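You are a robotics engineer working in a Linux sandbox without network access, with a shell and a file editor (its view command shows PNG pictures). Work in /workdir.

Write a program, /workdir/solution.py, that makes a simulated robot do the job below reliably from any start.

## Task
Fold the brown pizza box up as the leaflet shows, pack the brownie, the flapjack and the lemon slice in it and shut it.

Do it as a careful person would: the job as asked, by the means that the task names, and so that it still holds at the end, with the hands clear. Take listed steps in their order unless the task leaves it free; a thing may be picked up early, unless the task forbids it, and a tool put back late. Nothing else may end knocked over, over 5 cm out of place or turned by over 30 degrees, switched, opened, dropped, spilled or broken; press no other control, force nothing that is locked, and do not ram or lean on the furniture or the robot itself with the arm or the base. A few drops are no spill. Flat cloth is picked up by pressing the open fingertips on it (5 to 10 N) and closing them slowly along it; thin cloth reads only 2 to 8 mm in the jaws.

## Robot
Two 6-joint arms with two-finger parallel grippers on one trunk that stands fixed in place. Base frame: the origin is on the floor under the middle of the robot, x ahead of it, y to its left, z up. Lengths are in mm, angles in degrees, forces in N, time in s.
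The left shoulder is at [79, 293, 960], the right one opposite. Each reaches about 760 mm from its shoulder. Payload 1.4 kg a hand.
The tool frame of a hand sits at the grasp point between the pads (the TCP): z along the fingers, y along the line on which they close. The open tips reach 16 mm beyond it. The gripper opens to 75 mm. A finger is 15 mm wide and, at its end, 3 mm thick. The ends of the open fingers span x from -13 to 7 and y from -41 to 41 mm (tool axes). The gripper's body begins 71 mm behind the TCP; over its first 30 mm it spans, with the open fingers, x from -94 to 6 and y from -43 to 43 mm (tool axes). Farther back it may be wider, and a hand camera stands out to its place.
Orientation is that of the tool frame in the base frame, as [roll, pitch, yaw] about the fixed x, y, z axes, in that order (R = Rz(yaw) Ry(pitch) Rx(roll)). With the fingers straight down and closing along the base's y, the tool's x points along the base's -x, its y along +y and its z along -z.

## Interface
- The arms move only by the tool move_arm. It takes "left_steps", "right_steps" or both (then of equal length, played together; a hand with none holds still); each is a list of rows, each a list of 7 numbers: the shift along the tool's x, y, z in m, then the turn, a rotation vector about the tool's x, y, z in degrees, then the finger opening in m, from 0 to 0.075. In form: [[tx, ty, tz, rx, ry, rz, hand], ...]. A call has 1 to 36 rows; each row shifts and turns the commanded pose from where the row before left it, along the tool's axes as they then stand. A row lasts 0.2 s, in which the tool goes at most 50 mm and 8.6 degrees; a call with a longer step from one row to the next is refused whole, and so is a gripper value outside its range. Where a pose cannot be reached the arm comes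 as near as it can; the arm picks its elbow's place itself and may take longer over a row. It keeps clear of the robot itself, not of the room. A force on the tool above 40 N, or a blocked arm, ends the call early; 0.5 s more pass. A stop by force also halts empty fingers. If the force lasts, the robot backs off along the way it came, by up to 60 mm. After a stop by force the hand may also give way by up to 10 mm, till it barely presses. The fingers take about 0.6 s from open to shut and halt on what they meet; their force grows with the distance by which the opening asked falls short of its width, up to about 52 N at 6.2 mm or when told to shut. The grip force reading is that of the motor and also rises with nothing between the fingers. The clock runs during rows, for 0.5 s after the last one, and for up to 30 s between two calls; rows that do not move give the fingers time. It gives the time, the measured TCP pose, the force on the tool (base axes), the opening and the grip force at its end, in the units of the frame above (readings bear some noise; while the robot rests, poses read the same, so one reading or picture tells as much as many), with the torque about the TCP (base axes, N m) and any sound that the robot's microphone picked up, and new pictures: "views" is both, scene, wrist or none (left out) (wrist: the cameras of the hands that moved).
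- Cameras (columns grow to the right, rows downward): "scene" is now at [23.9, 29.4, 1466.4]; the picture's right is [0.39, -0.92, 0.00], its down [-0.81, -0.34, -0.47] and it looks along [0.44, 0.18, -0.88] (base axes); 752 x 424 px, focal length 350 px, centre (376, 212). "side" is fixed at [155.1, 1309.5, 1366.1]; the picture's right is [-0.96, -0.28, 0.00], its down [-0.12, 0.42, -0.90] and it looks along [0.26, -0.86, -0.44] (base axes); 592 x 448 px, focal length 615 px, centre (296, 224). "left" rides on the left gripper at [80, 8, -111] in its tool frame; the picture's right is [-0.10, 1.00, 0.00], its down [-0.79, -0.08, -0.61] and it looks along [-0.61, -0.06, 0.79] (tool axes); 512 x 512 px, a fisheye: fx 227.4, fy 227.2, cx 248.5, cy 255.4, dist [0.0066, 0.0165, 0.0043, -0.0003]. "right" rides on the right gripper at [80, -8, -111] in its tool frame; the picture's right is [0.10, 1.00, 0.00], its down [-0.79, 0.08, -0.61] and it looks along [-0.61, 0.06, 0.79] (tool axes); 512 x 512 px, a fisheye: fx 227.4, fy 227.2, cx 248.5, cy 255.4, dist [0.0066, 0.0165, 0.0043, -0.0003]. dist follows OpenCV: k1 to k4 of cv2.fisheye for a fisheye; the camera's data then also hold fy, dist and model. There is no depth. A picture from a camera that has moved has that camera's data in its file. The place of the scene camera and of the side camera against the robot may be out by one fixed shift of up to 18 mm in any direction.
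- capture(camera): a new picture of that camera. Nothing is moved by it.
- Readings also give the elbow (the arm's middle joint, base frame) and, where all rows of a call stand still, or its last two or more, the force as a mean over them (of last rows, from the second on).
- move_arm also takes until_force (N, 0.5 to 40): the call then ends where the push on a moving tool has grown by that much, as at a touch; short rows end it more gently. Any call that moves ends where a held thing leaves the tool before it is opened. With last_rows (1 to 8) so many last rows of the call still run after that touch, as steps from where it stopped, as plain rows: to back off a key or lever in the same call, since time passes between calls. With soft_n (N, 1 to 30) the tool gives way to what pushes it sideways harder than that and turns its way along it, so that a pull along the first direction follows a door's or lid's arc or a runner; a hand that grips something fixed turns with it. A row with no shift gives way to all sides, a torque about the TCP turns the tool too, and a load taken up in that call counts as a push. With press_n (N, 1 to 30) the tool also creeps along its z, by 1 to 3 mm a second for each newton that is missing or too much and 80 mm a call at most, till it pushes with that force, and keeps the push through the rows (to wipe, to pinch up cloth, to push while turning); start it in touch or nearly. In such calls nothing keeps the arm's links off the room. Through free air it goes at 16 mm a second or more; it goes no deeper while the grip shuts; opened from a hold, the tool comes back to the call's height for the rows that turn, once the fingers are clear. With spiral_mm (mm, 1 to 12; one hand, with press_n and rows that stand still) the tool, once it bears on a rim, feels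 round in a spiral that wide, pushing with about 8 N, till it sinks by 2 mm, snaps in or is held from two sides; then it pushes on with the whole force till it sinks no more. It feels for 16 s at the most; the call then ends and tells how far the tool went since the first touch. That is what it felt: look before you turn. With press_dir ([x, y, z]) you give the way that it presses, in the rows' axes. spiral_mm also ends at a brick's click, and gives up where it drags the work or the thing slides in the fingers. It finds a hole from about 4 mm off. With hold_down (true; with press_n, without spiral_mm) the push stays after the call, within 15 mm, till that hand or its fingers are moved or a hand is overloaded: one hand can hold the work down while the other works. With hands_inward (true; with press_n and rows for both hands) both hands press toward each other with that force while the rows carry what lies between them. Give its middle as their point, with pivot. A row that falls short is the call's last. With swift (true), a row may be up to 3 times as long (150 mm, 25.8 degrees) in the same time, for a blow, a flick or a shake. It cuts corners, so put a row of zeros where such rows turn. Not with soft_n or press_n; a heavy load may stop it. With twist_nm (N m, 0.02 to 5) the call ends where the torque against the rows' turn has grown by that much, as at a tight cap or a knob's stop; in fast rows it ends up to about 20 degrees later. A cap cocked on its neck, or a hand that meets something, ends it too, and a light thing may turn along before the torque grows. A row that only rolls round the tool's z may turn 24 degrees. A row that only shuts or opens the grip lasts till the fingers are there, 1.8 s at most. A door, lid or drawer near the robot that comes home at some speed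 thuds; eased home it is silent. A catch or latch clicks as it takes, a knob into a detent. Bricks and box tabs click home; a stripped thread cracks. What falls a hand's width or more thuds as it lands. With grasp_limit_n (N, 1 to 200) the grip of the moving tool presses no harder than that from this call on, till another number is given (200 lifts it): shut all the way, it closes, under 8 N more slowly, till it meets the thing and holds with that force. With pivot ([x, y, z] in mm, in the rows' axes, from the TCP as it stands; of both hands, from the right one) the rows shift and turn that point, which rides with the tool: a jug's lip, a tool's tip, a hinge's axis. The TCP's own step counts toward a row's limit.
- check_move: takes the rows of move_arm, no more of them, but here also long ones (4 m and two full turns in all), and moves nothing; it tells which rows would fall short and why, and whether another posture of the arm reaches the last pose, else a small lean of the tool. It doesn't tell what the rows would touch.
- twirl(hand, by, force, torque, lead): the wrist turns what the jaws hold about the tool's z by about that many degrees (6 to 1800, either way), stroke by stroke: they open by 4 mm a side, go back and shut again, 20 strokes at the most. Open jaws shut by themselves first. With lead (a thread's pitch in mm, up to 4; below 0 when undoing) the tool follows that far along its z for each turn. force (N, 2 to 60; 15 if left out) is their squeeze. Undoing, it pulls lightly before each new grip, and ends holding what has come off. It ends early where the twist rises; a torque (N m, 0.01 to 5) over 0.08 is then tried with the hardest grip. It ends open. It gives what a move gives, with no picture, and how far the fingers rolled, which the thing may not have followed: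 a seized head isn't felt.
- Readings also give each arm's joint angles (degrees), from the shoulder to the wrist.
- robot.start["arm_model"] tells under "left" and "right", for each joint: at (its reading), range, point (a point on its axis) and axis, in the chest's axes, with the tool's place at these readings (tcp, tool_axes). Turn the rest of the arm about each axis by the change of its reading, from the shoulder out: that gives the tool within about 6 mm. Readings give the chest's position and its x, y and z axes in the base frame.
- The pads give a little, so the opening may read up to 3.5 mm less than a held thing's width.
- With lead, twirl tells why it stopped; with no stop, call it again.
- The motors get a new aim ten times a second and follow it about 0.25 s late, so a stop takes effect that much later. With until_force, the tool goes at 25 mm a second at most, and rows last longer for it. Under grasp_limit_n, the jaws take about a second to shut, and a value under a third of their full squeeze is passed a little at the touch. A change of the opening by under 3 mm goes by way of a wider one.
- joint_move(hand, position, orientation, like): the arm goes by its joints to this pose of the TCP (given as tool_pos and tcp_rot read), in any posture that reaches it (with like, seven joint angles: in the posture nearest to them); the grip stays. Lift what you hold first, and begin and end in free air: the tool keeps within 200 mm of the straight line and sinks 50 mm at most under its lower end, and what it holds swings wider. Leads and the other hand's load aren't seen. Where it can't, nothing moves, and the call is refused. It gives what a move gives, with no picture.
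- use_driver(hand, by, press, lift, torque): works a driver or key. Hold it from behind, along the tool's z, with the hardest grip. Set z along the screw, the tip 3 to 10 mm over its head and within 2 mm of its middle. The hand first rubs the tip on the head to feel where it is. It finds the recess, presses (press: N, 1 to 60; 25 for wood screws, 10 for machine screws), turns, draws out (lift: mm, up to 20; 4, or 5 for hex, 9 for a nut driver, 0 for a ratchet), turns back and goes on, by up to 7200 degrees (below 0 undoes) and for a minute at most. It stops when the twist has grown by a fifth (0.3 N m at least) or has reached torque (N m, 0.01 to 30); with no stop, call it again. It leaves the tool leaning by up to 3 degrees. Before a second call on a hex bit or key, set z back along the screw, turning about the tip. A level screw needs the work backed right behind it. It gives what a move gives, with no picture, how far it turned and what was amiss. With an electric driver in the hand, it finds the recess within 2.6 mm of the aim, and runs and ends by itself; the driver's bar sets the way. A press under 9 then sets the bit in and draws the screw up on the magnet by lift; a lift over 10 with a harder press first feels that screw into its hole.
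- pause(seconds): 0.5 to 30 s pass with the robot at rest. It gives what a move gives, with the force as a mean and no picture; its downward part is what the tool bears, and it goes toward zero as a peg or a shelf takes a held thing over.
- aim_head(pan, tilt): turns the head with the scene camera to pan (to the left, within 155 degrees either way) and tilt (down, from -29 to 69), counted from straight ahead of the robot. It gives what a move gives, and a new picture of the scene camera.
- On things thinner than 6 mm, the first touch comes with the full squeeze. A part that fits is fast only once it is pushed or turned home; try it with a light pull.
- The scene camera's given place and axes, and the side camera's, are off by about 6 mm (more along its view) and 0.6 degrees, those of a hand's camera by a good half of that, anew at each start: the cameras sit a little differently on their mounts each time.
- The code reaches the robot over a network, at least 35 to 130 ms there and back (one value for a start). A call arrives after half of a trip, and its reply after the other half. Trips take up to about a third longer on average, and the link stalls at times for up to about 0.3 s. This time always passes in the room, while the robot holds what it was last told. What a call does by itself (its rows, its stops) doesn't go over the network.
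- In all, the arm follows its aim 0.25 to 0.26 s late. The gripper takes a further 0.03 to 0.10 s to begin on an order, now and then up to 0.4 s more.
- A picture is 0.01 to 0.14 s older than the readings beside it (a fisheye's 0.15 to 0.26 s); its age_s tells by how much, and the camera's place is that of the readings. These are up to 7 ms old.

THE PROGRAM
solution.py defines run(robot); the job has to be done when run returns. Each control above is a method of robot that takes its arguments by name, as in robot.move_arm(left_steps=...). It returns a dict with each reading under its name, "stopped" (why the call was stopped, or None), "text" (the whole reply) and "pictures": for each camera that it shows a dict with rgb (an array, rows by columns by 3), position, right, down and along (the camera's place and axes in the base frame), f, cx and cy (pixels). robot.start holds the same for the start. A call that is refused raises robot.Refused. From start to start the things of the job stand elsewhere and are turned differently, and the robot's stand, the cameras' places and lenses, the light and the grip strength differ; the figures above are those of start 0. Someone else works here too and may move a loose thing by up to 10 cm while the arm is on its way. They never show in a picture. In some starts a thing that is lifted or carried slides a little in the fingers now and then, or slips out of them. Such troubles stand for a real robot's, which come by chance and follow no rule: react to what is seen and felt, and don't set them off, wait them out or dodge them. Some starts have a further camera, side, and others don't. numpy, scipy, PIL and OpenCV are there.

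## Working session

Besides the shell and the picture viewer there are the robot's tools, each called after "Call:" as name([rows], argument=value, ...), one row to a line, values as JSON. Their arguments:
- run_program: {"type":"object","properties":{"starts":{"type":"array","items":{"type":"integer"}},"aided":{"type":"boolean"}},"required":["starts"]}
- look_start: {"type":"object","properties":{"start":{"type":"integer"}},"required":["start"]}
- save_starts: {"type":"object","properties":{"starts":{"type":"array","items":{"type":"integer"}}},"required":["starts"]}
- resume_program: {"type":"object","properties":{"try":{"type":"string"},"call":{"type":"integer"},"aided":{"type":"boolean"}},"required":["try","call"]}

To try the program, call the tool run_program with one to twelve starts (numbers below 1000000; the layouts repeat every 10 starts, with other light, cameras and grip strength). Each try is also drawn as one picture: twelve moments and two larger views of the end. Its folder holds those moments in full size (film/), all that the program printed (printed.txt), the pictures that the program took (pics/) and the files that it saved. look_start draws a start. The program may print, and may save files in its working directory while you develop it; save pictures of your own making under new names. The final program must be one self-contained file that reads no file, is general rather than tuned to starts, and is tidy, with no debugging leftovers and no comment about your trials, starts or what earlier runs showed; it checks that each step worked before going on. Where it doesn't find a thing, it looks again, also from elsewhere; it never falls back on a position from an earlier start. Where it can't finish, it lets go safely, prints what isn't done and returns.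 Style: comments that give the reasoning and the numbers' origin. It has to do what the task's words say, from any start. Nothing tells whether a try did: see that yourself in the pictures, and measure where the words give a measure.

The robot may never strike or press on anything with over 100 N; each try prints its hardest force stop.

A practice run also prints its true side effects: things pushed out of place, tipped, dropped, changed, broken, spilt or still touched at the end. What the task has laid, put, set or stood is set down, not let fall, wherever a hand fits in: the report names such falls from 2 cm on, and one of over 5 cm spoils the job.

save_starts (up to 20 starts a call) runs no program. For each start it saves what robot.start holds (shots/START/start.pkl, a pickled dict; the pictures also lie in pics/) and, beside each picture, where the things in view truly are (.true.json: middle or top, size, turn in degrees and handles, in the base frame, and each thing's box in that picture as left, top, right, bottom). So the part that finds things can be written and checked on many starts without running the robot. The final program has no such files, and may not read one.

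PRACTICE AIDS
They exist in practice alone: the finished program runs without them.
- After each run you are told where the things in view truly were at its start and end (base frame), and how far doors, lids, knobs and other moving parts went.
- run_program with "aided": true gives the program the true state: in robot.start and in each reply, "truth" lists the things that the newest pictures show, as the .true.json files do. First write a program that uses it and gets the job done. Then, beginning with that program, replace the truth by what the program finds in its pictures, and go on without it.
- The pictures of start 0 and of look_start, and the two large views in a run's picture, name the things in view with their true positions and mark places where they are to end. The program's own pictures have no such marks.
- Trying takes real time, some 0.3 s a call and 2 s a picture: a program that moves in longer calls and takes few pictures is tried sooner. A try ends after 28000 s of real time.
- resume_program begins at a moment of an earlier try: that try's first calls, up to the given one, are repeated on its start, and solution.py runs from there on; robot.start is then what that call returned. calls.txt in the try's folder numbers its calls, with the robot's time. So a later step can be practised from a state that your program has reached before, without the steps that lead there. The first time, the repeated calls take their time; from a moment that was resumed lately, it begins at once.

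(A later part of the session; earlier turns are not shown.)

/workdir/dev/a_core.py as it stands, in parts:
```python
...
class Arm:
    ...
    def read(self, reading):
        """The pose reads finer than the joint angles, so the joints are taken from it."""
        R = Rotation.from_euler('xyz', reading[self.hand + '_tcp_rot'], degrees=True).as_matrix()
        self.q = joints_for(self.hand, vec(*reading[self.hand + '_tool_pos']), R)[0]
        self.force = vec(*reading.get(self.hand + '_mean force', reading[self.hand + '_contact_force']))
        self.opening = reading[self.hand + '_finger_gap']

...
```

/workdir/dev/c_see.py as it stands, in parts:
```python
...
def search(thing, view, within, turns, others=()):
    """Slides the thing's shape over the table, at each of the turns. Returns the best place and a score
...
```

```bash
cd /workdir; cat > /tmp/st.py <<'EOF'
import re,glob,sys
for d in sorted(sum([glob.glob('runs/%s_*'%a) for a in sys.argv[1:]],[])):
    t=open(d+'/log.txt').read()
    if 'MARK K5' not in t: continue
    t=t.split('MARK K5')[1].split('MARK K6')[0]
    t=re.sub(' +',' ',t).replace('[ ','[').replace(' ]',']')
    out=[]
    for l in t.split('\n'):
        m=re.search(r' (lifted|second|up|under) r at \[(\S+) (\S+) (\S+)\] miss \[(\S+) (\S+) (\S+)\]',l)
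        if m: out.append('%s(%.0f,%.0f|%.0f)'%(m[1][0],float(m[3]),float(m[4]),float(m[6])))
        m=re.search(r' (30|60|90|120|150)\.?0? grip \S+ gap (\S+) tips \[\S+ (\S+) (\S+)\] \[\S+ (\S+) (\S+)\]',l)
        if m: out.append('%s(%.0f,%.0f)'%(m[1],float(m[5]),float(m[6])))
        m=re.search(r'bears (\S+)',l)
        if m: out.append('b%.0f'%float(m[1]))
        m=re.search(r'squeezed grip \S+ gap (\S+) tips \[\S+ (\S+)',l)
        if m: out.append('sq%s@%s'%(m[1],m[2]))
        if l.startswith('!!'): out.append('!!')
    print(d[5:].replace('_start','.'),' '.join(out))
EOF
python3 /tmp/st.py 075 077 078 | cut -c1-330
```

```text
075.40 l(-194,43|-0) b63 u(-209,1|2) s(-165,68|1) b27 u(-94,93|6) 30(-68,88) 60(-83,68) !! !! !! !! !! u(-203,0|8) s(-147,71|19) b8 u(-97,91|4) 30(-72,86) 60(-62,74) 90(-54,57) 120(-54,39) 150(-65,25) sq8.7@-92.5
075.41 l(-132,44|61) b2 u(-209,-0|2) s(-144,68|22) b4 l(-131,43|63) b0 u(-208,-0|2) s(-146,70|20) b5 l(-191,44|2) b59 u(-208,-0|3) s(-171,66|-5) b30 u(-96,93|5) 30(-70,87) 60(-61,74) 90(-54,53) 120(-58,37) 150(-69,25) sq8.7@-91.6
075.42 l(-183,48|10) b50 u(-207,-0|4) s(-154,66|12) b14 u(-96,92|6) 30(-70,87) 60(-59,78) 90(-52,55) 120(-57,39) 150(-67,21) sq8.5@-90.1
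075.43 l(-188,44|5) b56 u(-209,-1|2) s(-159,66|7) b18 u(-97,91|4) 30(-74,85) 60(-61,75) 90(-55,53) 120(-58,37) 150(-65,23) sq8.5@-88.7
075.44 l(-165,55|29) b34 u(-200,0|11) s(-154,65|12) b14 u(-86,95|15) 30(-70,80) 60(-71,61) 90(-67,34) 120(-65,20) 150(-69,15) sq0.0@-90.4 !! u(-56,77|15) 60(-71,55) 90(-68,33) 120(-65,20) 150(-69,16) sq0.0@-89.4 !! u(-56,76|16) 60(-70,59) 90(-67,32) 120(-67,22) 150(-71,17) sq0.0@-90.1 !! u(-56,77|14) 60(-69,62) 90(-67,33) 120(-6
075.45 l(-185,46|8) b54 u(-209,0|2) s(-155,70|11) b18 u(-95,91|6) 30(-73,88) 60(-61,77) 90(-53,52) 120(-59,35) 150(-68,24) sq8.5@-90.
075.46 l(-187,48|7) b54 u(-207,-0|3) s(-156,65|10) b14 u(-95,93|6) 30(-73,84) 60(-63,72) 90(-55,53) 120(-60,39) 150(-68,22) sq8.3@-91.4
075.47 l(-186,45|7) b54 u(-210,-1|1) s(-160,66|6) b19 u(-97,91|4) 30(-72,89) 60(-61,78) 90(-54,54) 120(-58,34) 150(-66,22) sq8.4@-90.5
075.48 l(-195,42|-2) b62 u(-211,-0|-0) s(-171,69|-5) b29 u(-97,92|4) 30(-67,88) 60(-57,78) 90(-52,54) 120(-58,34) 150(-65,24) sq8.5@-88.4
075.55 l(-194,44|-0) b63 u(-211,0|0) s(-166,68|0) b27 u(-96,93|5) 30(-68,88) 60(-59,76) 90(-53,56) 120(-58,37) 150(-65,25) sq8.3@-88.9
077.40 l(-194,46|-1) b47 u(-209,0|2) s(-143,72|23) b4 l(-195,45|-1) b47 u(-209,1|2) s(-144,71|22) b4 l(-147,45|47) b3 u(-208,1|2) s(-143,72|23) b4 l(-148,47|46) b2 u(-208,1|2) s(-143,69|23) b3 !! l(-154,47|44) b6 u(-206,1|5) s(-144,69|22) b4 l(-195,41|3) b42 u(-205,0|5) s(-176,65|-10) b34 u(-87,92|14) !! u(-201,1|10) s(-154,63|1
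077.44 l(-195,48|-2) b47 u(-210,-1|0) s(-143,70|23) b4 l(-195,48|-2) b46 u(-210,-1|0) s(-145,70|21) b5 l(-149,47|45) b3 u(-210,-1|0) s(-145,69|21) b5 l(-148,47|45) b2 u(-210,-1|1) s(-146,71|20) b5 !! l(-192,48|3) b44 u(-207,-1|3) s(-145,70|21) b5 l(-192,48|4) b43 u(-207,-1|3) s(-144,70|22) b4 l(-192,47|4) b43 u(-207,-1|4) s(-179
077.45 l(-196,46|-2) b50 u(-211,0|-0) s(-145,68|21) b5 l(-197,45|-3) b49 u(-211,0|-0) s(-145,72|21) b5 l(-196,45|-3) b49 u(-210,0|0) s(-147,69|19) b7 l(-195,46|-2) b48 u(-210,0|1) s(-146,67|20) b7 !! !! l(-197,41|2) b42 u(-208,0|3) s(-144,67|22) b5 !! l(-198,39|1) b42 u(-223,0|-12) s(-183,64|-17) b41 u(-94,84|7) 30(-74,76) 60(-7
077.49 l(-148,49|45) b2 u(-210,-1|1) s(-179,70|-13) b37 u(-97,92|4) 30(-68,90) 60(-60,75) 90(-55,51) 120(-61,34) 150(-69,25) sq8.2@-93.9
077.50 l(-195,46|-2) b47 u(-209,-1|1) s(-145,67|21) b4 l(-196,44|-2) b47 u(-209,-1|2) s(-145,68|21) b4 l(-149,46|45) b2 u(-209,-1|2) s(-144,71|22) b3 l(-148,47|46) b0 u(-209,-1|2) s(-144,71|22) b3 !! l(-189,52|3) b43 u(-207,-1|4) s(-170,71|-4) b28 u(-95,92|6) 30(-68,91) 60(-58,80) 90(-50,55) 120(-55,41) 150(-65,25) sq8.4@-91.8
077.51 l(-194,50|-0) b45 u(-210,-0|0) s(-169,71|-3) b29 u(-96,93|5) !! u(-77,91|9) 30(-71,89) 60(-58,80) 90(-50,57) 120(-58,40) 150(-65,21) sq8.3@-87.2
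077.52 l(-150,48|43) b4 u(-209,-0|1) s(-146,70|20) b6 l(-194,48|-0) b45 u(-209,0|2) s(-146,71|20) b6 l(-193,50|0) b46 u(-209,0|2) s(-146,70|20) b6 l(-194,48|-0) b46 u(-209,0|2) s(-145,71|21) b5 !! l(-194,43|4) b39 u(-206,-0|5) s(-180,66|-14) b38 u(-106,90|-5) 30(-71,88) 60(-62,75) !! u(-84,92|9) 30(-71,85) 60(-62,72) 90(-55,53) 
077.53 l(-193,49|1) b43 u(-209,-1|2) s(-145,68|21) b4 l(-193,48|0) b44 u(-208,-1|2) s(-144,70|22) b3 l(-192,50|2) b43 u(-208,-0|3) s(-146,72|20) b5 l(-194,48|-0) b44 u(-208,-0|3) s(-145,71|21) b4 !! l(-190,47|7) b41 u(-204,-0|7) s(-175,71|-9) b33 u(-102,92|-1) 30(-68,90) 60(-59,78) 90(-50,54) !! u(-86,92|8) 30(-70,88) 60(-62,76)
077.55 l(-196,46|-3) b48 u(-211,1|-0) s(-144,68|22) b4 l(-195,47|-2) b47 u(-210,1|0) s(-146,68|20) b6 l(-197,45|-3) b50 u(-210,1|1) s(-146,67|20) b6 l(-196,47|-2) b48 u(-209,1|1) s(-177,66|-11) b36 u(-86,92|14) !! u(-203,1|8) s(-155,64|11) b14 u(-97,91|4) 30(-71,85) 60(-59,74) 90(-53,55) 120(-60,39) 150(-65,25) sq8.1@-87.7
077.56 l(-194,47|-1) b47 u(-209,-1|1) s(-148,69|18) b7 l(-195,46|-1) b47 u(-209,-1|2) s(-146,69|20) b5 l(-190,52|3) b43 u(-208,-1|2) s(-176,68|-10) b34 u(-97,92|4) 30(-69,88) 60(-60,74) 90(-53,51) 120(-59,37) 150(-68,22) sq8.4@-90.3
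077.57 l(-196,47|-2) b48 u(-211,-0|-0) s(-147,67|19) b8 l(-196,47|-2) b49 u(-211,-0|0) s(-171,68|-5) b31 u(-88,96|14) !! u(-201,2|9) s(-153,66|13) b15 u(-96,94|5) 30(-73,88) 60(-59,76) 90(-52,57) 120(-55,36) 150(-64,25) !! u(-82,88|11) 30(-68,83) 60(-63,76) 90(-53,52) 120(-54,30) 150(-65,20) sq8.4@-85.9 !!
077.58 l(-198,45|-4) b47 u(-211,0|-0) s(-144,69|22) b5 l(-196,46|-3) b48 u(-211,-0|-0) s(-143,69|23) b4 l(-195,49|-1) b44 u(-211,-0|-0) s(-168,68|-2) b26 u(-87,92|14) !! u(-202,0|8) s(-152,67|14) b12 u(-95,93|6) 30(-74,88) 60(-60,77) 90(-52,55) 120(-55,38) 150(-62,24) sq8.5@-86.1
078.60 l(-182,48|11) b52 u(-208,0|3) s(-156,65|10) b15 u(-93,93|8) 30(-70,87) 60(-61,77) 90(-55,55) 120(-57,40) 150(-63,24) sq8.9@-87.7
078.61 l(-185,46|9) b53 u(-209,-1|2) s(-158,64|8) b15 u(-94,90|8) 30(-72,85) 60(-61,74) 90(-55,54) 120(-57,38) 150(-66,23) sq8.2@-89.6
078.62 l(-190,43|3) b59 u(-207,-1|4) s(-160,66|6) b20 u(-95,92|6) 30(-72,86) 60(-60,76) 90(-54,55) 120(-58,40) 150(-65,23) sq8.4@-88.9
078.63 l(-183,47|10) b52 u(-208,-0|2) s(-155,67|11) b14 u(-97,91|4) 30(-71,87) 60(-59,75) 90(-54,53) !! u(-73,87|10) 30(-74,86) 60(-61,73) 90(-54,53) 120(-53,40) 150(-64,25) sq8.3@-87.6
078.65 l(-186,46|8) b55 u(-210,-1|1) s(-159,66|7) b17 u(-98,90|3) 30(-72,84) 60(-62,75) 90(-56,55) 120(-58,37) 150(-67,22) sq8.4@-93.6
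078.66 l(-193,42|0) b61 u(-207,-1|3) s(-146,67|20) b5 l(-191,44|2) b59 u(-207,-0|4) s(-175,64|-9) b33 u(-90,93|11) 30(-70,78) 60(-70,55) 90(-70,34) 120(-68,22) 150(-71,17) sq0.1@-93.9 !! u(-197,1|13) s(-153,63|13) b11 u(-95,92|6) 60(-82,59) !! u(-73,88|8) 30(-73,83) 60(-60,73) 90(-56,58) 120(-57,35) 150(-61,23) sq8.6@-90.4 !! !!
078.67 l(-188,44|5) b54 u(-211,-1|0) s(-159,68|7) b18 u(-95,91|6) 30(-71,89) 60(-58,76) 90(-53,51) 120(-57,33) 150(-66,25) sq9.3@-87.3
078.68 l(-196,41|-3) b62 u(-211,-0|0) s(-169,69|-3) b27 u(-96,93|5) 30(-80,83) 60(-81,48) !! u(-72,87|7) 30(-71,88) 60(-59,74) 90(-54,53) 120(-55,40) 150(-64,25) sq8.3@-87.7
078.69 l(-193,44|0) b61 u(-210,-1|1) s(-164,67|2) b25 u(-94,94|7) 30(-65,90) 60(-60,75) 90(-54,55) 120(-58,32) 150(-64,25) sq8.6@-87.
078.71 l(-195,42|-2) b63 u(-209,-0|2) s(-175,67|-9) b34 u(-97,93|4) 30(-68,89) 60(-59,74) 90(-54,52) 120(-57,35) 150(-65,25) sq8.5@-87.8
078.74 l(-193,44|0) b62 u(-210,-0|1) s(-163,68|3) b24 u(-95,93|6) 30(-69,86) 60(-60,76) 90(-54,54) 120(-58,40) 150(-67,25) sq8.4@-90.4
```

```bash
cd /workdir; for d in runs/07[2578]_*; do if grep -q 'on top' $d/log.txt; then echo $d; ./lg ${d#runs/} 150 | grep -B14 -A5 'on top' | grep -vE 'settle'; fi; done | head -90; echo; for d in runs/07[578]_*; do ./lg ${d#runs/} 150 | grep -E ' high grip|heard.*click' | sed -E 's/.*tips \[[^ ]+ ([^ ]+) ([^ ]+)\] \[.*/high \2/; s/ *# ([0-9]+) .*heard/ /' | tr '\n' ' '; ./lg ${d#runs/} 150 | grep -A1 ' high grip' | grep '^T' | sed -E 's/^T [0-9]+ //' | tr '\n' ' '; echo; done
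```

```text
runs/072_start36
 227 120 grip 0.1 gap 41.6 tips [-13.9 -99.8 29.2] [-14.3 -59.3 39.] F [-5. -4.2 6.5]
 # 230 [stopped in row 2 (right hand) the held thing left the tool; the commanded pose is now the measured one]
 232 150 grip 1.8 gap 28.1 tips [-12.5 -96.1 21.8] [-12.5 -68. 23.5] F [-0.3 -0.6 7.3]
 233 low grip 0.6 gap 32.4 tips [-16.3 -102.2 1.8] [-16.4 -69.8 1.3] F [-5.2 -6.1 8.7]
 234 squeezed grip 41.6 gap 8.5 tips [-12.5 -91.4 4.1] [-12.5 -82.9 4.1] F [6. 6.2 1.]
== MARK H call 234 t 548.3
 237 high grip 53.5 gap 8.3 tips [-15.1 -92.6 16.4] [-15.2 -84.3 16.4] F [1.3 1.2 -2.9]
T 238 ([426, 120, 752], 4, 1) {front 89.9, top 72.6, inner 107.7}
 239 borne grip 54.3 gap 8.4 tips [-20.5 -98.8 2.8] [-20.6 -90.4 2.6] F [-0.3 1. 6.9]
T 240 ([422, 116, 742], 4, 1) {front 90.3, top 73.9, inner 106.4}
 241 slid grip 19.2 gap 8.6 tips [-22.7 -99.1 -2.3] [-22.8 -90.5 -2.5] F [2.5 1.8 22.6]
T 242 ([422, 115, 741], 5, 0) {front 90.2, top 76.2, inner 104.1}
T 246 open ([421, 123, 742], 4, 0) {front 89.6, top 77.6, inner 101.4}
 # 251 [heard click, click]
 251 on top grip 41.4 gap 0.3 tips [-21.7 -91.2 53.3] [-22. -91.2 53.3] F [-1. 2. 7.5]
 252 12 grip 41.6 gap 0.3 tips [-23.1 -90.3 50.7] [-23.4 -90.3 50.6] F [-0.9 0.4 16.1]
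 fit 263 272
 fit 263 272
V 256 look [408.7 122.2 5.1] err [1.9 1.5 1.] front 90/90 top 80/83 inner 100/96 back 3/0 lid -3/0 side+ 90/89 fe+ 90/90 be+ 90/86 side- 90/89 fe- 90/
== MARK K6 call 257 t 588.7
runs/072_start39
 242 90 grip 1.4 gap 60.9 tips [-14.6 -107.6 26.5] [-14.6 -52.6 52.6] F [-3.9 -1.2 4.3]
 245 120 grip 2.7 gap 39.7 tips [-15.5 -98.2 25.8] [-15.8 -59.6 35.] F [-4. -3. 6.1]
 # 246 [stopped in row 5 (right hand) the held thing left the tool; the commanded pose is now the measured one]
 248 150 grip 1.7 gap 31.7 tips [-13.2 -96.5 21.7] [-13.5 -64.9 24.2] F [-4.9 -4.9 5.1]
 249 low grip 8.1 gap 33.1 tips [-16.9 -99.3 0.9] [-17. -66.2 1.4] F [-5.3 -6.2 8.4]
 250 squeezed grip 42.1 gap 8.5 tips [-14.8 -90.8 4.1] [-14.9 -82.3 4.3] F [6.5 5.7 1.]
== MARK H call 250 t 574.4
 253 high grip 31.9 gap 8.3 tips [-18.4 -92.7 16.7] [-18.5 -84.4 16.9] F [0.8 0.8 -2.9]
T 254 ([427, 112, 755], 5, 1) {inner 107.7, top 72.5, front 89.9}
 255 borne grip 31.8 gap 8.3 tips [-24.8 -100.7 1.8] [-25. -92.4 1.7] F [0.6 1.3 8.]
T 256 ([421, 105, 741], 5, 0) {inner 107.2, top 73, front 90}
 257 slid grip 31.5 gap 8.3 tips [-26.5 -100.8 -0.9] [-26.7 -92.5 -0.9] F [1.2 0.9 21.9]
T 258 ([421, 105, 742], 5, 0) {inner 106.1, top 74.1, front 90}
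T 262 open ([421, 111, 741], 5, 0) {inner 102.8, top 76.2, front 89.6}
 267 on top grip 41.6 gap 0.1 tips [-28.3 -95.9 54.7] [-28.4 -95.9 54.7] F [-2.6 -2.6 6.4]
 # 268 [heard click, click]
 268 12 grip 41.6 gap 0.1 tips [-29.1 -95.1 53.7] [-29.2 -95.1 53.7] F [3.5 2.9 10.9]
 fit 242 263
 fit 242 263
V 272 look [409.1 116.5 6.3] err [1.4 2.2 0.7] front 90/90 top 80/81 inner 100/98 back 1/0 lid -2/0 side+ 90/89 fe+ 90/90 be+ 90/82 side- 90/89 fe- 90
runs/078_start65
 252 low grip 0.3 gap 34.9 tips [-15.9 -106.7 1.5] [-15.9 -71.8 0.7] F [-2.8 -4.1 8.2]
 253 squeezed grip 43.5 gap 8.4 tips [-13.5 -93.6 3.3] [-13.6 -85.2 3.4] F [5.7 5.8 0.1]
== MARK H call 253 t 605.8
 256 high grip 30.6 gap 8.5 tips [-16.5 -96. 19.] [-16.6 -87.5 18.9] F [0.1 -0.1 -2.9]
T 257 ([424, 110, 756], 6, 0) {front 90, top 70.4, inner 109.7}
 258 slid grip 30.6 gap 8.6 tips [-23.7 -101.7 1.3] [-23.7 -93.1 1.1] F [0.7 0.8 7.4]
T 259 ([419, 106, 741], 6, 0) {front 90.3, top 71, inner 109.2}
 260 slid grip 30.8 gap 8.6 tips [-23.7 -101.7 1.2] [-23.7 -93.1 1.] F [0.5 0.6 7.5]
T 261 ([419, 106, 741], 6, 0) {front 90.3, top 71, inner 109.2}
 262 slid grip 30.9 gap 8.6 tips [-25.2 -101.3 -1.3] [-25.3 -92.7 -1.5] F [1.7 0.5 21.1]
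T 263 ([419, 106, 741], 6, 0) {front 90.3, top 72.3, inner 107.9}
T 267 open ([419, 106, 742], 6, 0) {front 89.7, top 73.4, inner 105.5}
 271 on top grip 44.7 gap 0.2 tips [-25.7 -96.4 54.3] [-25.9 -96.4 54.2] F [-1.2 -0.5 5.2]
 # 272 [heard click, click]
 272 12 grip 44.9 gap 0.2 tips [-26.3 -95.7 53.] [-26.5 -95.7 53.] F [3.9 3. 10.6]
 fit 268 277
 fit 268 277
V 276 look [414.5 110.3 6.4] err [0.8 2.3 -0.] front 90/90 top 80/81 inner 100/98 back 2/0 lid -3/0 side+ 90/89 fe+ 90/90 be+ 90/87 side- 90/89 fe- 90

  click, click] high 25.4 ([401, 112, 744], 5, 1) {front 89.6, top 80.2, inner 100.2} 
high 18.8   click, click] ([428, 116, 742], 4, 0) {front 89.9, top 70.9, inner 109.3} 
high 21.8   click, click] ([428, 116, 742], 3, 0) {front 89.7, top 77.8, inner 102.6} 
high 19.8   click, click] ([428, 113, 742], 3, 0) {front 89.9, inner 108.9, top 71.3} 

high 23.2   click, click] ([424, 122, 743], 5, 0) {front 90, top 69.7, inner 110.4} 
  click, click] high 18.4 ([428, 125, 745], 7, 2) {inner 100.3, top 80.2, front 89.6} 
  click, click] high 18.3 ([415, 111, 742], 3, 0) {front 89.6, top 80.7, inner 99.7} 
high 16.8   click, click] ([417, 114, 743], 5, 1) {front 89.7, top 79.3, inner 101.2} 

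high 22.5   click, click] ([423, 123, 742], 3, 0) {front 89.7, top 78, inner 102.4} 

  click, click] high 18.7 ([416, 116, 746], 4, 2) {front 89.6, top 81.3, inner 99.2} 

high 15.7   click, click] ([425, 106, 742], 3, 0) {front 90.2, top 69.6, inner 110.6} 
  click, click] high 20.3 ([432, 114, 742], 5, 0) {front 89.6, top 81.2, inner 99.3} 
high 26.3   click, click] ([410, 115, 744], 4, 1) {front 89.8, top 74, inner 106.3} 
high 21.5   click, click] ([425, 138, 743], 3, 0) {inner 110.8, front 90, top 69.3} 
high 21.5   click, click] ([429, 125, 742], 3, 0) {inner 109.9, top 70.3, front 90} 
high 24.   click, click] ([429, 119, 742], 2, 0) {front 90, top 70.4, inner 109.7} 
high 16.2   click, click] ([423, 118, 742], 3, 0) {front 89.9, top 71.1, inner 109.1} 
high 25.   click, click] ([432, 122, 742], 6, 0) {inner 101.8, top 78.6, front 89.7} 
high 21.   click, click, stopped in row 8 (right hand) the force on the tool passed its limit at 40 N (the readings are from after the stop); the c ([404, 126, 742], 3, 0) {front 89.9, top 72.8, inner 107.4} 
high 21.5   click, click] ([414, 118, 742], 2, 0) {front 89.7, top 79.1, inner 101.3} 
high 21.7   click, click] ([415, 123, 742], 5, 0) {front 89.9, top 71.3, inner 108.9} 
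high 17.6   click, click] ([422, 116, 742], 3, 0) {inner 109.3, top 70.8, front 89.9} 
high 18.4   click, click] ([427, 115, 743], 3, 0) {inner 100.5, top 80, front 89.7} 
high 23.3   click, click] ([428, 130, 742], 3, 0) {front 89.7, top 78.5, inner 101.9} 

high 19.   click, click] ([424, 110, 756], 6, 0) {front 90, top 70.4, inner 109.7} 
high 15.5 ([430, 137, 752], 3, 1) {inner 121.2, top 58.2, front 90.5} 
high 19.9   click, click] ([416, 120, 744], 5, 1) {front 89.7, top 80.1, inner 100.3} 
high 20.8   click, click] ([405, 135, 742], 1, 0) {front 90, top 69.7, inner 110.4} 
  click, click] high 20.7 ([431, 122, 745], 5, 2) {inner 100.1, front 89.6, top 80.4} 
  click, click] high 18.2 ([423, 122, 743], 3, 1) {inner 100.2, top 80.2, front 89.6} 
high 18.8   click, click] ([424, 116, 742], 3, 0) {front 89.6, inner 100.3, top 80.2} 
```

```bash
cd /workdir; for d in runs/078_*; do ./lg ${d#runs/} 150 | awk '/MARK K3/,/MARK K4/' | grep -E 'lifted|second|bears|!!' | sed -E 's/ *[0-9]+ (.)[a-z]+ . at \[([^ ]+) ([^ ]+) ([^ ]+)\].*/\1(\2,\4)/; s/ bears /b/' | tr '\n' ' '; echo; done; ./lg 078_start68 170 | awk '/MARK K5/,/MARK K6/' | head -40
```

```text
l(-137.2,24.2) b82 s(-132.6,28.3) b57.1 l(132.6,26.7) b69.9 s(129.4,27.7) b47 
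l(-61.,40.6) b5.1 s(-78.9,44.7) b2.9 l(-129.7,30.1) b69.5 s(-117.1,32.3) b37.4 l(132.4,26.8) b70 s(129.4,28.6) b46.6 
l(-59.8,41.8) b4.8 s(-135.2,24.4) b56 l(131.2,27.9) b69.3 s(128.3,28.9) b48.3 
l(-60.4,47.7) b5.7 s(-121.,35.1) b44 l(131.6,29.1) b70 s(129.3,28.9) b47.9 
l(-134.9,26.3) b76.2 s(-131.4,28.1) b53.1 l(133.,27.4) b73.2 s(131.4,27.9) b51.1 
l(-60.4,39.3) b6.1 s(-75.1,51.2) b-0.1 l(-133.8,24.1) b74.8 s(-130.1,25.7) b50.8 l(67.8,21.2) b8.7 s(133.6,24.1) b52.2 
l(-62.6,39.6) b6.6 s(-78.8,45.5) b2.5 l(-126.5,32.) b66.4 s(-110.7,32.9) b32.1 l(131.3,25.2) b68.5 s(130.1,25.1) b48.5 
l(-58.6,41.3) b5.1 s(-133.9,23.6) b56.4 l(131.7,27.7) b70.2 s(128.8,27.4) b47.8 
l(-55.1,50.2) b1.8 s(-134.6,24.4) b56.8 l(132.,27.5) b67.2 s(126.4,30.4) b43.3 
l(-59.,42.3) b4.9 s(-82.9,41.3) b7.4 l(-124.8,31.5) b66.6 s(-111.1,35.) b33.5 l(131.4,26.7) b71.9 s(128.9,26.4) b47.3 
l(-67.7,41.) b12.2 s(-130.4,26.5) b51.7 l(133.2,24.8) b71.8 s(131.,26.4) b47.8 
l(-53.2,53.6) b0.6 s(-75.4,52.8) b1 l(-134.5,26.5) b77.4 s(-130.3,28.9) b53.4 l(132.4,25.5) b71.9 s(130.1,27.5) b49.1 
== MARK K5 call 223 t 539.1
== MARK be call 223 t 539.1
== MARK fe call 223 t 539.1
 confirm [-1.3 -0.5 -0.1] [-1.3 -0.5 -0.1] [249, 249, 240]
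 settle [-7.4 2.9 -1.9]
 settle [-2.1 -5.6 -4.3]
 settle [-2.1 3.5 0.1]
 232 engaged r at [-16.6 -209. -0.3] miss [-4.6 1.6 1.2] F [-2.8 -10.9 4.5] gap 0
 233 lifted r at [-16.8 -196.3 41.3] miss [-4.8 -2.9 -5.9] F [-6.9 -13.5 2.5] gap 0
 bears 61.6
 235 under r at [-16.4 -210.6 -0.2] miss [-4.4 0. 1.2] F [-4.7 -7.7 2.5] gap 0
 236 second r at [-16.4 -169.1 68.6] miss [-4.4 -3.1 -0.1] F [-0.2 -3.8 -1.] gap 0
 bears 27.3
 237 up r at [-11.9 -96.2 92.9] miss [0.1 4.8 3.9] F [-5.3 -5.2 0.1] gap 0
== MARK G call 237 t 571
 238 30 grip 0.6 gap 39.7 tips [-16.4 -118.6 72.7] [-16.4 -80.3 83.2] F [5.1 0.4 1.8]
 239 60 grip 0.8 gap 62.5 tips [-26.8 -139.8 26.1] [-24.5 -81.3 48.1] F [0.7 -2.4 2.]
!! locking the front wall the finger slipped off the inner wall
 fit 739 795
 fit 739 795
V 245 look [407.4 129.7 1.7] err [0.9 -3. -0.1] front 27/24 top 14/29 inner 15/1 side+ 87/87 fe+ 88/88 be+ 91/88 side- 88/87 fe- 86/88 be- 89/90
== MARK be call 246 t 598.8
== MARK fe call 246 t 598.8
 confirm [-0.4 6. 0.7] [-0.3 5.6 0.8] [209, 210, 135]
 251 up r at [-8. -72.5 86.8] miss [4. 7.3 3.4] F [-5.7 -6. -0.2] gap 0
== MARK G call 251 t 611.7
 252 30 grip 0 gap 40.1 tips [-12.9 -109.3 76.] [-13.2 -71.1 88.] F [3. 2.5 1.7]
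 253 60 grip 0.4 gap 62.6 tips [-15.2 -114.9 46.8] [-15.3 -58.8 74.5] F [-0.6 -0.1 5.7]
 254 90 grip 0.3 gap 60.1 tips [-15.1 -107.8 27.1] [-14.3 -53.5 52.8] F [-3.4 -1.8 4.5]
 257 120 grip 0.3 gap 41.7 tips [-13.6 -95.8 29.4] [-13.9 -55.4 39.9] F [-5.1 -4.7 6.3]
 # 259 [stopped in row 2 (right hand) the held thing left the tool; the commanded pose is now the measured one]
 262 150 grip 2.3 gap 27.7 tips [-11.4 -91.4 22.7] [-11.6 -63.7 24.7] F [-0.4 -0.6 8.]
 263 low grip 14.4 gap 33.3 tips [-12.8 -98.7 2.5] [-12.8 -65.4 1.8] F [-5.1 -7.4 8.4]
 264 squeezed grip 52.1 gap 8.3 tips [-12.8 -87.7 3.3] [-12.8 -79.4 3.4] F [5.3 6.1 0.7]
== MARK H call 264 t 636
 267 high grip 52.6 gap 8.2 tips [-12. -87.3 20.8] [-12. -79.1 20.9] F [2.3 2.1 -0.5]
T 268 ([405, 135, 742], 1, 0) {front 90, top 69.7, inner 110.4}
 269 slid grip 52.7 gap 8.2 tips [-12.6 -89. 18.4] [-12.6 -80.8 18.4] F [1.3 1.2 12.2]
T 270 ([405, 135, 742], 1, 0) {front 90, top 69.8, inner 110.3}
 271 slid grip 22.9 gap 8.8 tips [-12.7 -89.3 18.5] [-12.7 -80.5 18.5] F [2.4 2.2 12.8]
```

```bash
cd /workdir; for d in runs/077_* runs/078_*; do echo -n "${d#runs/}: "; ./lg ${d#runs/} 250 | awk '/MARK K6/,0' | awk '/^ fit/{s=$2/$3; if (s>b) b=s} /^V.* lid \[/{printf "%.2f ", b; b=0} /^V.* look /{printf "(%.2f) ", b; b=0} /MARK K/{printf "%s ", $3}'; echo; done; for s in 63 67 74; do ./lg 078_start$s 330 | awk '/MARK wing-/,0' | grep -E '^V.*(lid|look)|!!|MARK|over' | sed -E 's/front 90.*(back [-0-9])/\1/; s/side\+[^w]*wing/wing/; s/side-[^w]*wing/wing/' | head -14; done
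```

```text
077_start40: K6 0.87 0.90 K7 0.75 0.77 0.89 0.91 0.88 0.86 K8 (0.86) (0.84) (0.83) (0.83) (0.84) (0.84) K9 0.90 0.99 K10 
077_start44: 
077_start45: K6 0.78 0.86 K7 0.73 0.76 0.89 0.96 0.83 0.76 K8 (0.83) (0.84) (0.84) (0.83) (0.84) K9 0.89 0.99 K10 
077_start49: K6 0.83 0.92 K7 0.73 0.76 0.77 0.80 0.85 0.92 K8 (0.85) (0.85) (0.84) (0.84) (0.84) (0.85) K9 0.87 0.99 K10 
077_start50: K6 0.86 0.91 K7 0.78 0.81 0.81 0.98 0.90 0.90 K8 (0.85) (0.84) (0.83) (0.84) (0.85) (0.83) K9 0.86 0.99 K10 
077_start51: K6 0.86 0.90 K7 0.76 0.80 0.72 0.80 0.79 0.95 0.84 0.85 K8 (0.85) (0.85) (0.85) (0.84) (0.85) K9 0.85 0.97 K10 
077_start52: K6 0.91 0.94 K7 0.74 0.79 0.92 0.95 0.89 0.92 K8 (0.82) (0.82) (0.85) (0.83) (0.83) (0.81) (0.82) K9 0.87 0.99 K10 
077_start53: K6 0.75 0.89 K7 0.72 0.76 0.75 0.82 0.89 0.93 K8 (0.81) (0.80) (0.77) (0.78) (0.77) K9 0.87 0.99 K10 
077_start55: K6 0.83 0.89 K7 0.76 0.80 0.92 0.88 0.87 0.89 K8 (0.83) (0.84) (0.84) (0.84) (0.84) K9 0.89 0.99 K10 
077_start56: K6 0.90 0.89 K7 0.74 0.79 0.88 0.95 0.87 0.96 0.78 0.84 0.89 0.82 0.87 0.84 0.87 0.85 0.89 0.93 0.88 0.93 K8 (0.86) (0.86) (0.85) (0.85) (0.85) (0.85) K9 0.87 0.99 K10 
077_start57: K6 0.85 0.90 K7 0.77 0.80 0.87 0.97 0.88 0.87 K8 (0.85) (0.85) (0.85) (0.84) (0.85) K9 0.88 0.98 K10 
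077_start58: K6 0.87 0.93 K7 0.74 0.78 0.75 0.79 0.89 0.93 K8 (0.84) (0.84) (0.83) (0.83) (0.83) K9 0.89 0.86 0.84 0.96 K10 
078_start60: K6 0.91 0.93 K7 0.80 0.82 0.90 0.93 0.92 0.93 K8 (0.84) (0.84) (0.83) (0.83) (0.83) K9 0.88 0.93 K10 
078_start61: K6 0.90 0.92 K7 0.81 0.82 0.76 0.93 0.94 0.94 K8 (0.85) (0.85) (0.86) (0.86) (0.85) (0.87) K9 0.89 0.99 K10 
078_start62: K6 0.89 0.92 K7 0.76 0.81 0.94 0.92 0.94 0.93 K8 (0.85) (0.85) (0.84) (0.85) (0.84) (0.84) K9 0.85 0.99 K10 
078_start63: K6 0.91 0.91 K7 0.75 0.78 0.84 0.94 0.93 0.82 K8 (0.83) (0.84) (0.85) (0.81) (0.83) (0.84) (0.84) K9 0.87 0.98 K10 
078_start64: 
078_start65: K6 0.84 0.91 K7 0.74 0.76 0.79 0.95 0.95 0.92 K8 (0.84) (0.85) (0.84) (0.83) (0.83) (0.83) (0.84) (0.83) (0.83) (0.83) (0.84) 
078_start66: 
078_start67: K6 0.85 0.87 K7 0.76 0.79 0.86 0.93 0.91 0.55 0.71 0.93 K8 (0.82) (0.84) (0.83) (0.83) (0.82) K9 0.91 
078_start68: K6 0.93 0.91 K7 0.76 0.78 0.79 0.90 0.93 0.96 K8 (0.86) (0.86) (0.86) (0.85) (0.85) K9 0.91 1.00 K10 
078_start69: K6 0.86 0.92 K7 0.70 0.75 0.83 0.91 0.91 0.92 K8 (0.85) (0.83) (0.84) (0.84) (0.85) (0.84) K9 0.85 0.99 K10 
078_start71: K6 0.86 0.89 K7 0.74 0.74 0.82 0.92 0.91 0.91 K8 (0.85) (0.85) (0.85) (0.86) (0.85) (0.85) K9 0.85 0.99 K10 
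078_start74: K6 0.84 0.89 K7 0.77 0.79 0.82 0.95 0.95 0.54 K8 (0.85) (0.85) (0.85) (0.86) (0.86) (0.85) K9 0.90 0.45 K10 
== MARK wing- call 313 t 742.7
V 316 lid [436.5 95.3 -12.5] err [-3. -1. -1.1] back 33/ lid 4/ flap 0/-1 wing+ 89/ wing- 89/90 rock 7/
 322 over grip 52.2 gap 2.4 tips [-19.5 291. 112.8] [-19.6 291.9 115.] F [2.2 -3. 4.4]
V 328 lid [434.5 106.5 -12.2] err [-3.9 4.2 0.2] back 16/13 lid 16/ flap 71/ wing+ 89/ wing- 89/90 rock 9/
== MARK flap call 328 t 777.4
== MARK K8 call 328 t 777.4
V 334 look [426.4 11.5 21.3] err [-1.5 -2.5 -1.3] back 9/10 lid 15/ flap 68/66 wing+ 89/ wing- 89/
== MARK M call 337 t 796.4
V 339 hover flapjack [461.4 -181.1 14.8] err [-2.9 -3. -0.9]
V 363 look [425.9 15.2 22.1] err [-2. 0.3 -0.5] back 10/10 lid 15/ flap 68/66 wing+ 89/ wing- 89/
V 366 hover lemon slice [455.7 -295.4 12.5] err [-4.8 -2.2 -1.1]
V 383 look [426.9 14.2 21.9] err [-0.9 -0.8 -0.7] back 10/10 lid 14/ flap 68/66 wing+ 89/ wing- 89/
V 386 hover brownie [292.4 -261.8 -14.1] err [-7.3 5. -0.7]
V 395 look [427. 13.2 21.5] err [-0.9 -1.7 -1.1] back 10/10 lid 15/ flap 68/66 wing+ 89/ wing- 89/
== MARK wing- call 337 t 786.3
V 340 lid [433.2 97.8 -11.7] err [-3.2 1.9 -1.4] back 36/ lid 1/ flap 0/-1 wing+ 89/ wing- 89/89 rock 10/
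 347 over grip 59.3 gap 2.5 tips [-18.3 286.8 117.2] [-18.4 287.8 119.5] F [2. -3.8 7.2]
V 353 lid [433.1 98.8 -11.] err [-1.3 4.9 0.3] back 35/-5 lid 1/ flap 14/ wing+ 89/ wing- 89/89 rock 11/
V 356 lid [439. 87.1 -12.7] err [2.6 -3.8 -0.4] back 33/-5 lid -2/ flap 14/ wing+ 89/ wing- 89/89
 361 over grip 58.9 gap 2.4 tips [-15.8 293.9 93.9] [-15.8 295.1 96.] F [1.3 -4.2 7.6]
V 367 lid [441.6 84.4 -13.6] err [-1. 1.4 -0.3] back -3/-12 lid 18/ flap 69/ wing+ 89/ wing- 89/89 rock 8/
== MARK flap call 367 t 856.5
== MARK K8 call 367 t 856.5
V 373 look [412.2 24. 23.1] err [1. -3.6 -0.5] back -2/-10 lid 17/ flap 68/68 wing+ 89/ wing- 89/
== MARK M call 376 t 875.2
V 378 hover lemon slice [384.3 -232.7 -90.9] err [0. -1.9 0.5]
V 403 look [410.9 27.6 23.7] err [-0.4 0. -0.] front 90/90 top 80/80 inner 100/99 lid 21/ flap 68/68 wing+ 89/90 wing- 89/
V 406 hover brownie [294.3 -228. -91.3] err [0.1 -0.1 -1.]
== MARK wing- call 302 t 731.5
V 305 lid [436.4 94.4 -12.4] err [-1.3 -0.9 -0.4] back 33/ lid 4/ flap 0/-1 wing+ 89/ wing- 89/89 rock 8/
 310 over grip 55.6 gap 2.6 tips [-16.6 289.6 112.2] [-16.7 290.6 114.6] F [2.2 -4.1 7.6]
V 316 lid [436. 107.6 -12.1] err [-2.5 4.2 -0.1] back 27/-7 lid 4/ flap 78/ wing+ 89/ wing- 89/89 rock 11/
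== MARK flap call 316 t 766.5
== MARK K8 call 316 t 766.5
V 322 look [428.5 7.3 21.2] err [-0.6 -2.8 -0.7] back 1/0 lid 22/ flap 68/61 wing+ 89/ wing- 89/
== MARK M call 325 t 785.8
V 327 hover flapjack [473.7 -173.7 -51.4] err [-1.6 -2.6 -0.4]
!! packing the flapjack INDUCED drop
V 343 look [428.4 7.6 21.3] err [-0.8 -2.6 -0.7] front 90/90 top 80/80 inner 100/99 lid 21/ flap 68/61 wing+ 89/ wing- 89/
V 346 hover flapjack [407.8 33.4 21.2] err [2.1 -2.4 -0.8]
V 364 look [428.7 10.2 21.8] err [-0.5 0. -0.2] back 1/0 lid 21/ flap 68/61 wing+ 89/ wing- 89/
V 367 hover brownie [321.3 -159.1 -41.9] err [-5.8 2.5 0.1]
```

```bash
cd /workdir; for s in 67 74 63; do ./lg 078_start$s 250 | awk '/MARK K9/,0' | sed -E 's/front 90.*(back [-0-9])/\1/; s/side\+[^w]*wing/wing/; s/side-[^w]*wing/wing/' | grep -vE '^ [0-9]+ [0-9]+ push' | head -24; echo; done
```

```text
== MARK K9 call 473 t 1045.1
 confirm [1.6 -3.7 -0.2] [1.6 -3.7 -0.2] [361, 361, 273]
 settle [-0.9 -9.9 -9.8]
 settle [5.7 -4.1 1.3]
 settle [-6. -3.2 -4.4]
 settle [-5.2 3.2 -4.]
 settle [1.4 -5.2 0.8]
 settle [0.5 5.1 1.1]
 484 wall grip 58.7 gap 8.7 tips [-8.1 -99.2 28.3] [-8.1 -90.5 28.3] F [-5.8 -0.1 0.9]
 fit 455 501
V 487 lid [414.1 90.2 5.] err [-2.4 0.6 -0.7] back -5/0 lid 29/ flap 68/ wing+ 89/ wing- 89/89
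 489 up l at [-8.9 69.9 169.4] miss [-8.9 -1.6 4.8] F [-1.9 6. 8.3] gap 0
T 490 ([414, 81, 741], 4, 0) {lid 71.4, flap 68.2}
 492 half l at [58.4 53.7 123.4] miss [58.4 33. 13.2] F [4.9 12.5 7.8] gap 0
T 493 ([453, 50, 741], -16, 0) {back 46.7, lid 70.4, flap 68.2}
== MARK N call 493 t 1080.3
 settle [-5.7 2.8 -3.4]
 settle [7.3 -5.3 2.1]
 settle [0.3 -10.1 -1.8]
 501 astride grip 0 gap 55.7 tips [-4.4 -97.8 109.3] [-4. -42.9 118.4] F [-4.3 -3. -0.4]
T 502 ([425, -43, 741], -1, 0) {back 32, lid 57.7, flap 68.7}
 503 fence l at [0.1 103.4 28.] miss [0.1 -1.7 3.] F [-4. 3.3 2.5] gap 0
T 504 ([439, -143, 741], 2, 0) {lid 32, flap 76.8}
== MARK O call 504 t 1094.6

== MARK K9 call 427 t 975.1
 confirm [-0.2 -2.9 0.1] [-0.2 -2.9 0.1] [319, 319, 292]
 settle [-7.1 -10. -7.3]
 settle [-7.9 -1.6 -3.9]
 settle [3.1 -2.5 0.2]
 settle [-4.5 -0.6 -3.]
 436 wall grip 56.2 gap 8.7 tips [-8.7 -96. 27.7] [-8.7 -87.3 27.7] F [-0.9 0.1 -0.1]
 fit 449 501
 fit 449 501
V 439 lid [414.1 93. 5.2] err [-2.6 3.1 -0.8] back 1/0 lid 19/ flap 68/ wing+ 89/ wing- 89/89
 441 up l at [-9.1 62.4 168.8] miss [-9.1 -1.3 2.1] F [-1.2 3.8 5.2] gap 0.1
T 442 ([422, 85, 741], 4, 0) {lid 64.1, flap 61.1}
 444 half l at [48.3 28.4 162.7] miss [48.3 7.6 52.5] F [-0.4 14.6 17.6] gap 0.1
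T 445 ([461, 57, 741], -15, 0) {lid 63.3, flap 61.1}
== MARK N call 445 t 1009
 450 astride grip 0 gap 55.1 tips [-2.3 -95.9 114.5] [-1.9 -41.3 122.5] F [-2.1 -0.7 1.]
T 451 ([426, -52, 741], -6, 0) {back 35.4, lid 49.5, flap 64.6}
 452 fence l at [4.2 106. 27.] miss [4.2 1. 2.] F [-4.1 2.4 2.2] gap 0.1
T 453 ([436, -144, 741], -3, 0) {lid 31.3, flap 71.3}
== MARK O call 453 t 1020
 465 in grip 0.1 gap 41.4 tips [0. -81.4 50.7] [-0.1 -54. 81.8] F [-0.7 -0.3 2.]
== MARK P call 465 t 1037.1
 466 free grip 0 gap 55.8 tips [-7.5 -114.6 54.9] [-7.4 -60.3 67.9] F [-3.8 -3.4 0.5]
 467 home grip 0.1 gap 55.5 tips [-22.8 -126.7 12.3] [-22. -72.2 22.6] F [1.2 1.2 3.1]

== MARK K9 call 444 t 983.5
 confirm [-0.9 -2.7 -0.1] [-0.5 -3.6 -0.] [335, 316, 297]
 settle [-1.6 -3.1 -3.4]
 settle [3.5 -3.1 -1.8]
 settle [-1.4 1. -2.1]
 452 wall grip 51.5 gap 8.6 tips [-10.9 -96.7 25.] [-10.8 -88.1 25.] F [-1.2 -0.6 2.4]
 fit 452 519
 fit 452 519
V 455 lid [415.2 87.9 5.7] err [-2.6 0.2 -0.9] back 7/10 lid 18/ flap 68/66 wing+ 89/ wing- 89/
 457 up l at [-5.2 59.3 164.6] miss [-5.2 -2.5 -2.4] F [-1.2 1.7 2.5] gap 0
T 458 ([428, 79, 742], 5, 0) {lid 36.8, flap 66.2}
 460 half l at [-5.6 20.7 104.8] miss [-5.6 -0.1 -5.4] F [0. 1.4 3.4] gap 0
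T 461 ([428, 79, 741], 5, 0) {back 90.5, lid 57.3, flap 66.3}
== MARK N call 461 t 1015.8
 settle [-3.8 2.5 -2.1]
 settle [3.2 -5. 1.5]
 settle [0.6 2.2 2.5]
 469 astride grip 0.4 gap 56.1 tips [-3.2 -97.2 113.4] [-3.1 -41.7 121.7] F [-3.4 -0.8 1.7]
T 470 ([428, 79, 741], 5, 0) {back 90.5, lid 64.2, flap 66.3}
 471 fence l at [-2.3 103.6 23.4] miss [-2.3 -1.4 -1.6] F [-4.5 2.3 1.] gap 0
T 472 ([428, 79, 741], 5, 0) {back 90.5, lid 64.1, flap 66.3}
== MARK O call 472 t 1030
 484 in grip 2.1 gap 39.8 tips [-1.3 -78.4 53.] [-1.4 -52.1 82.9] F [-1. -1. 2.2]
== MARK P call 484 t 1046.6
```

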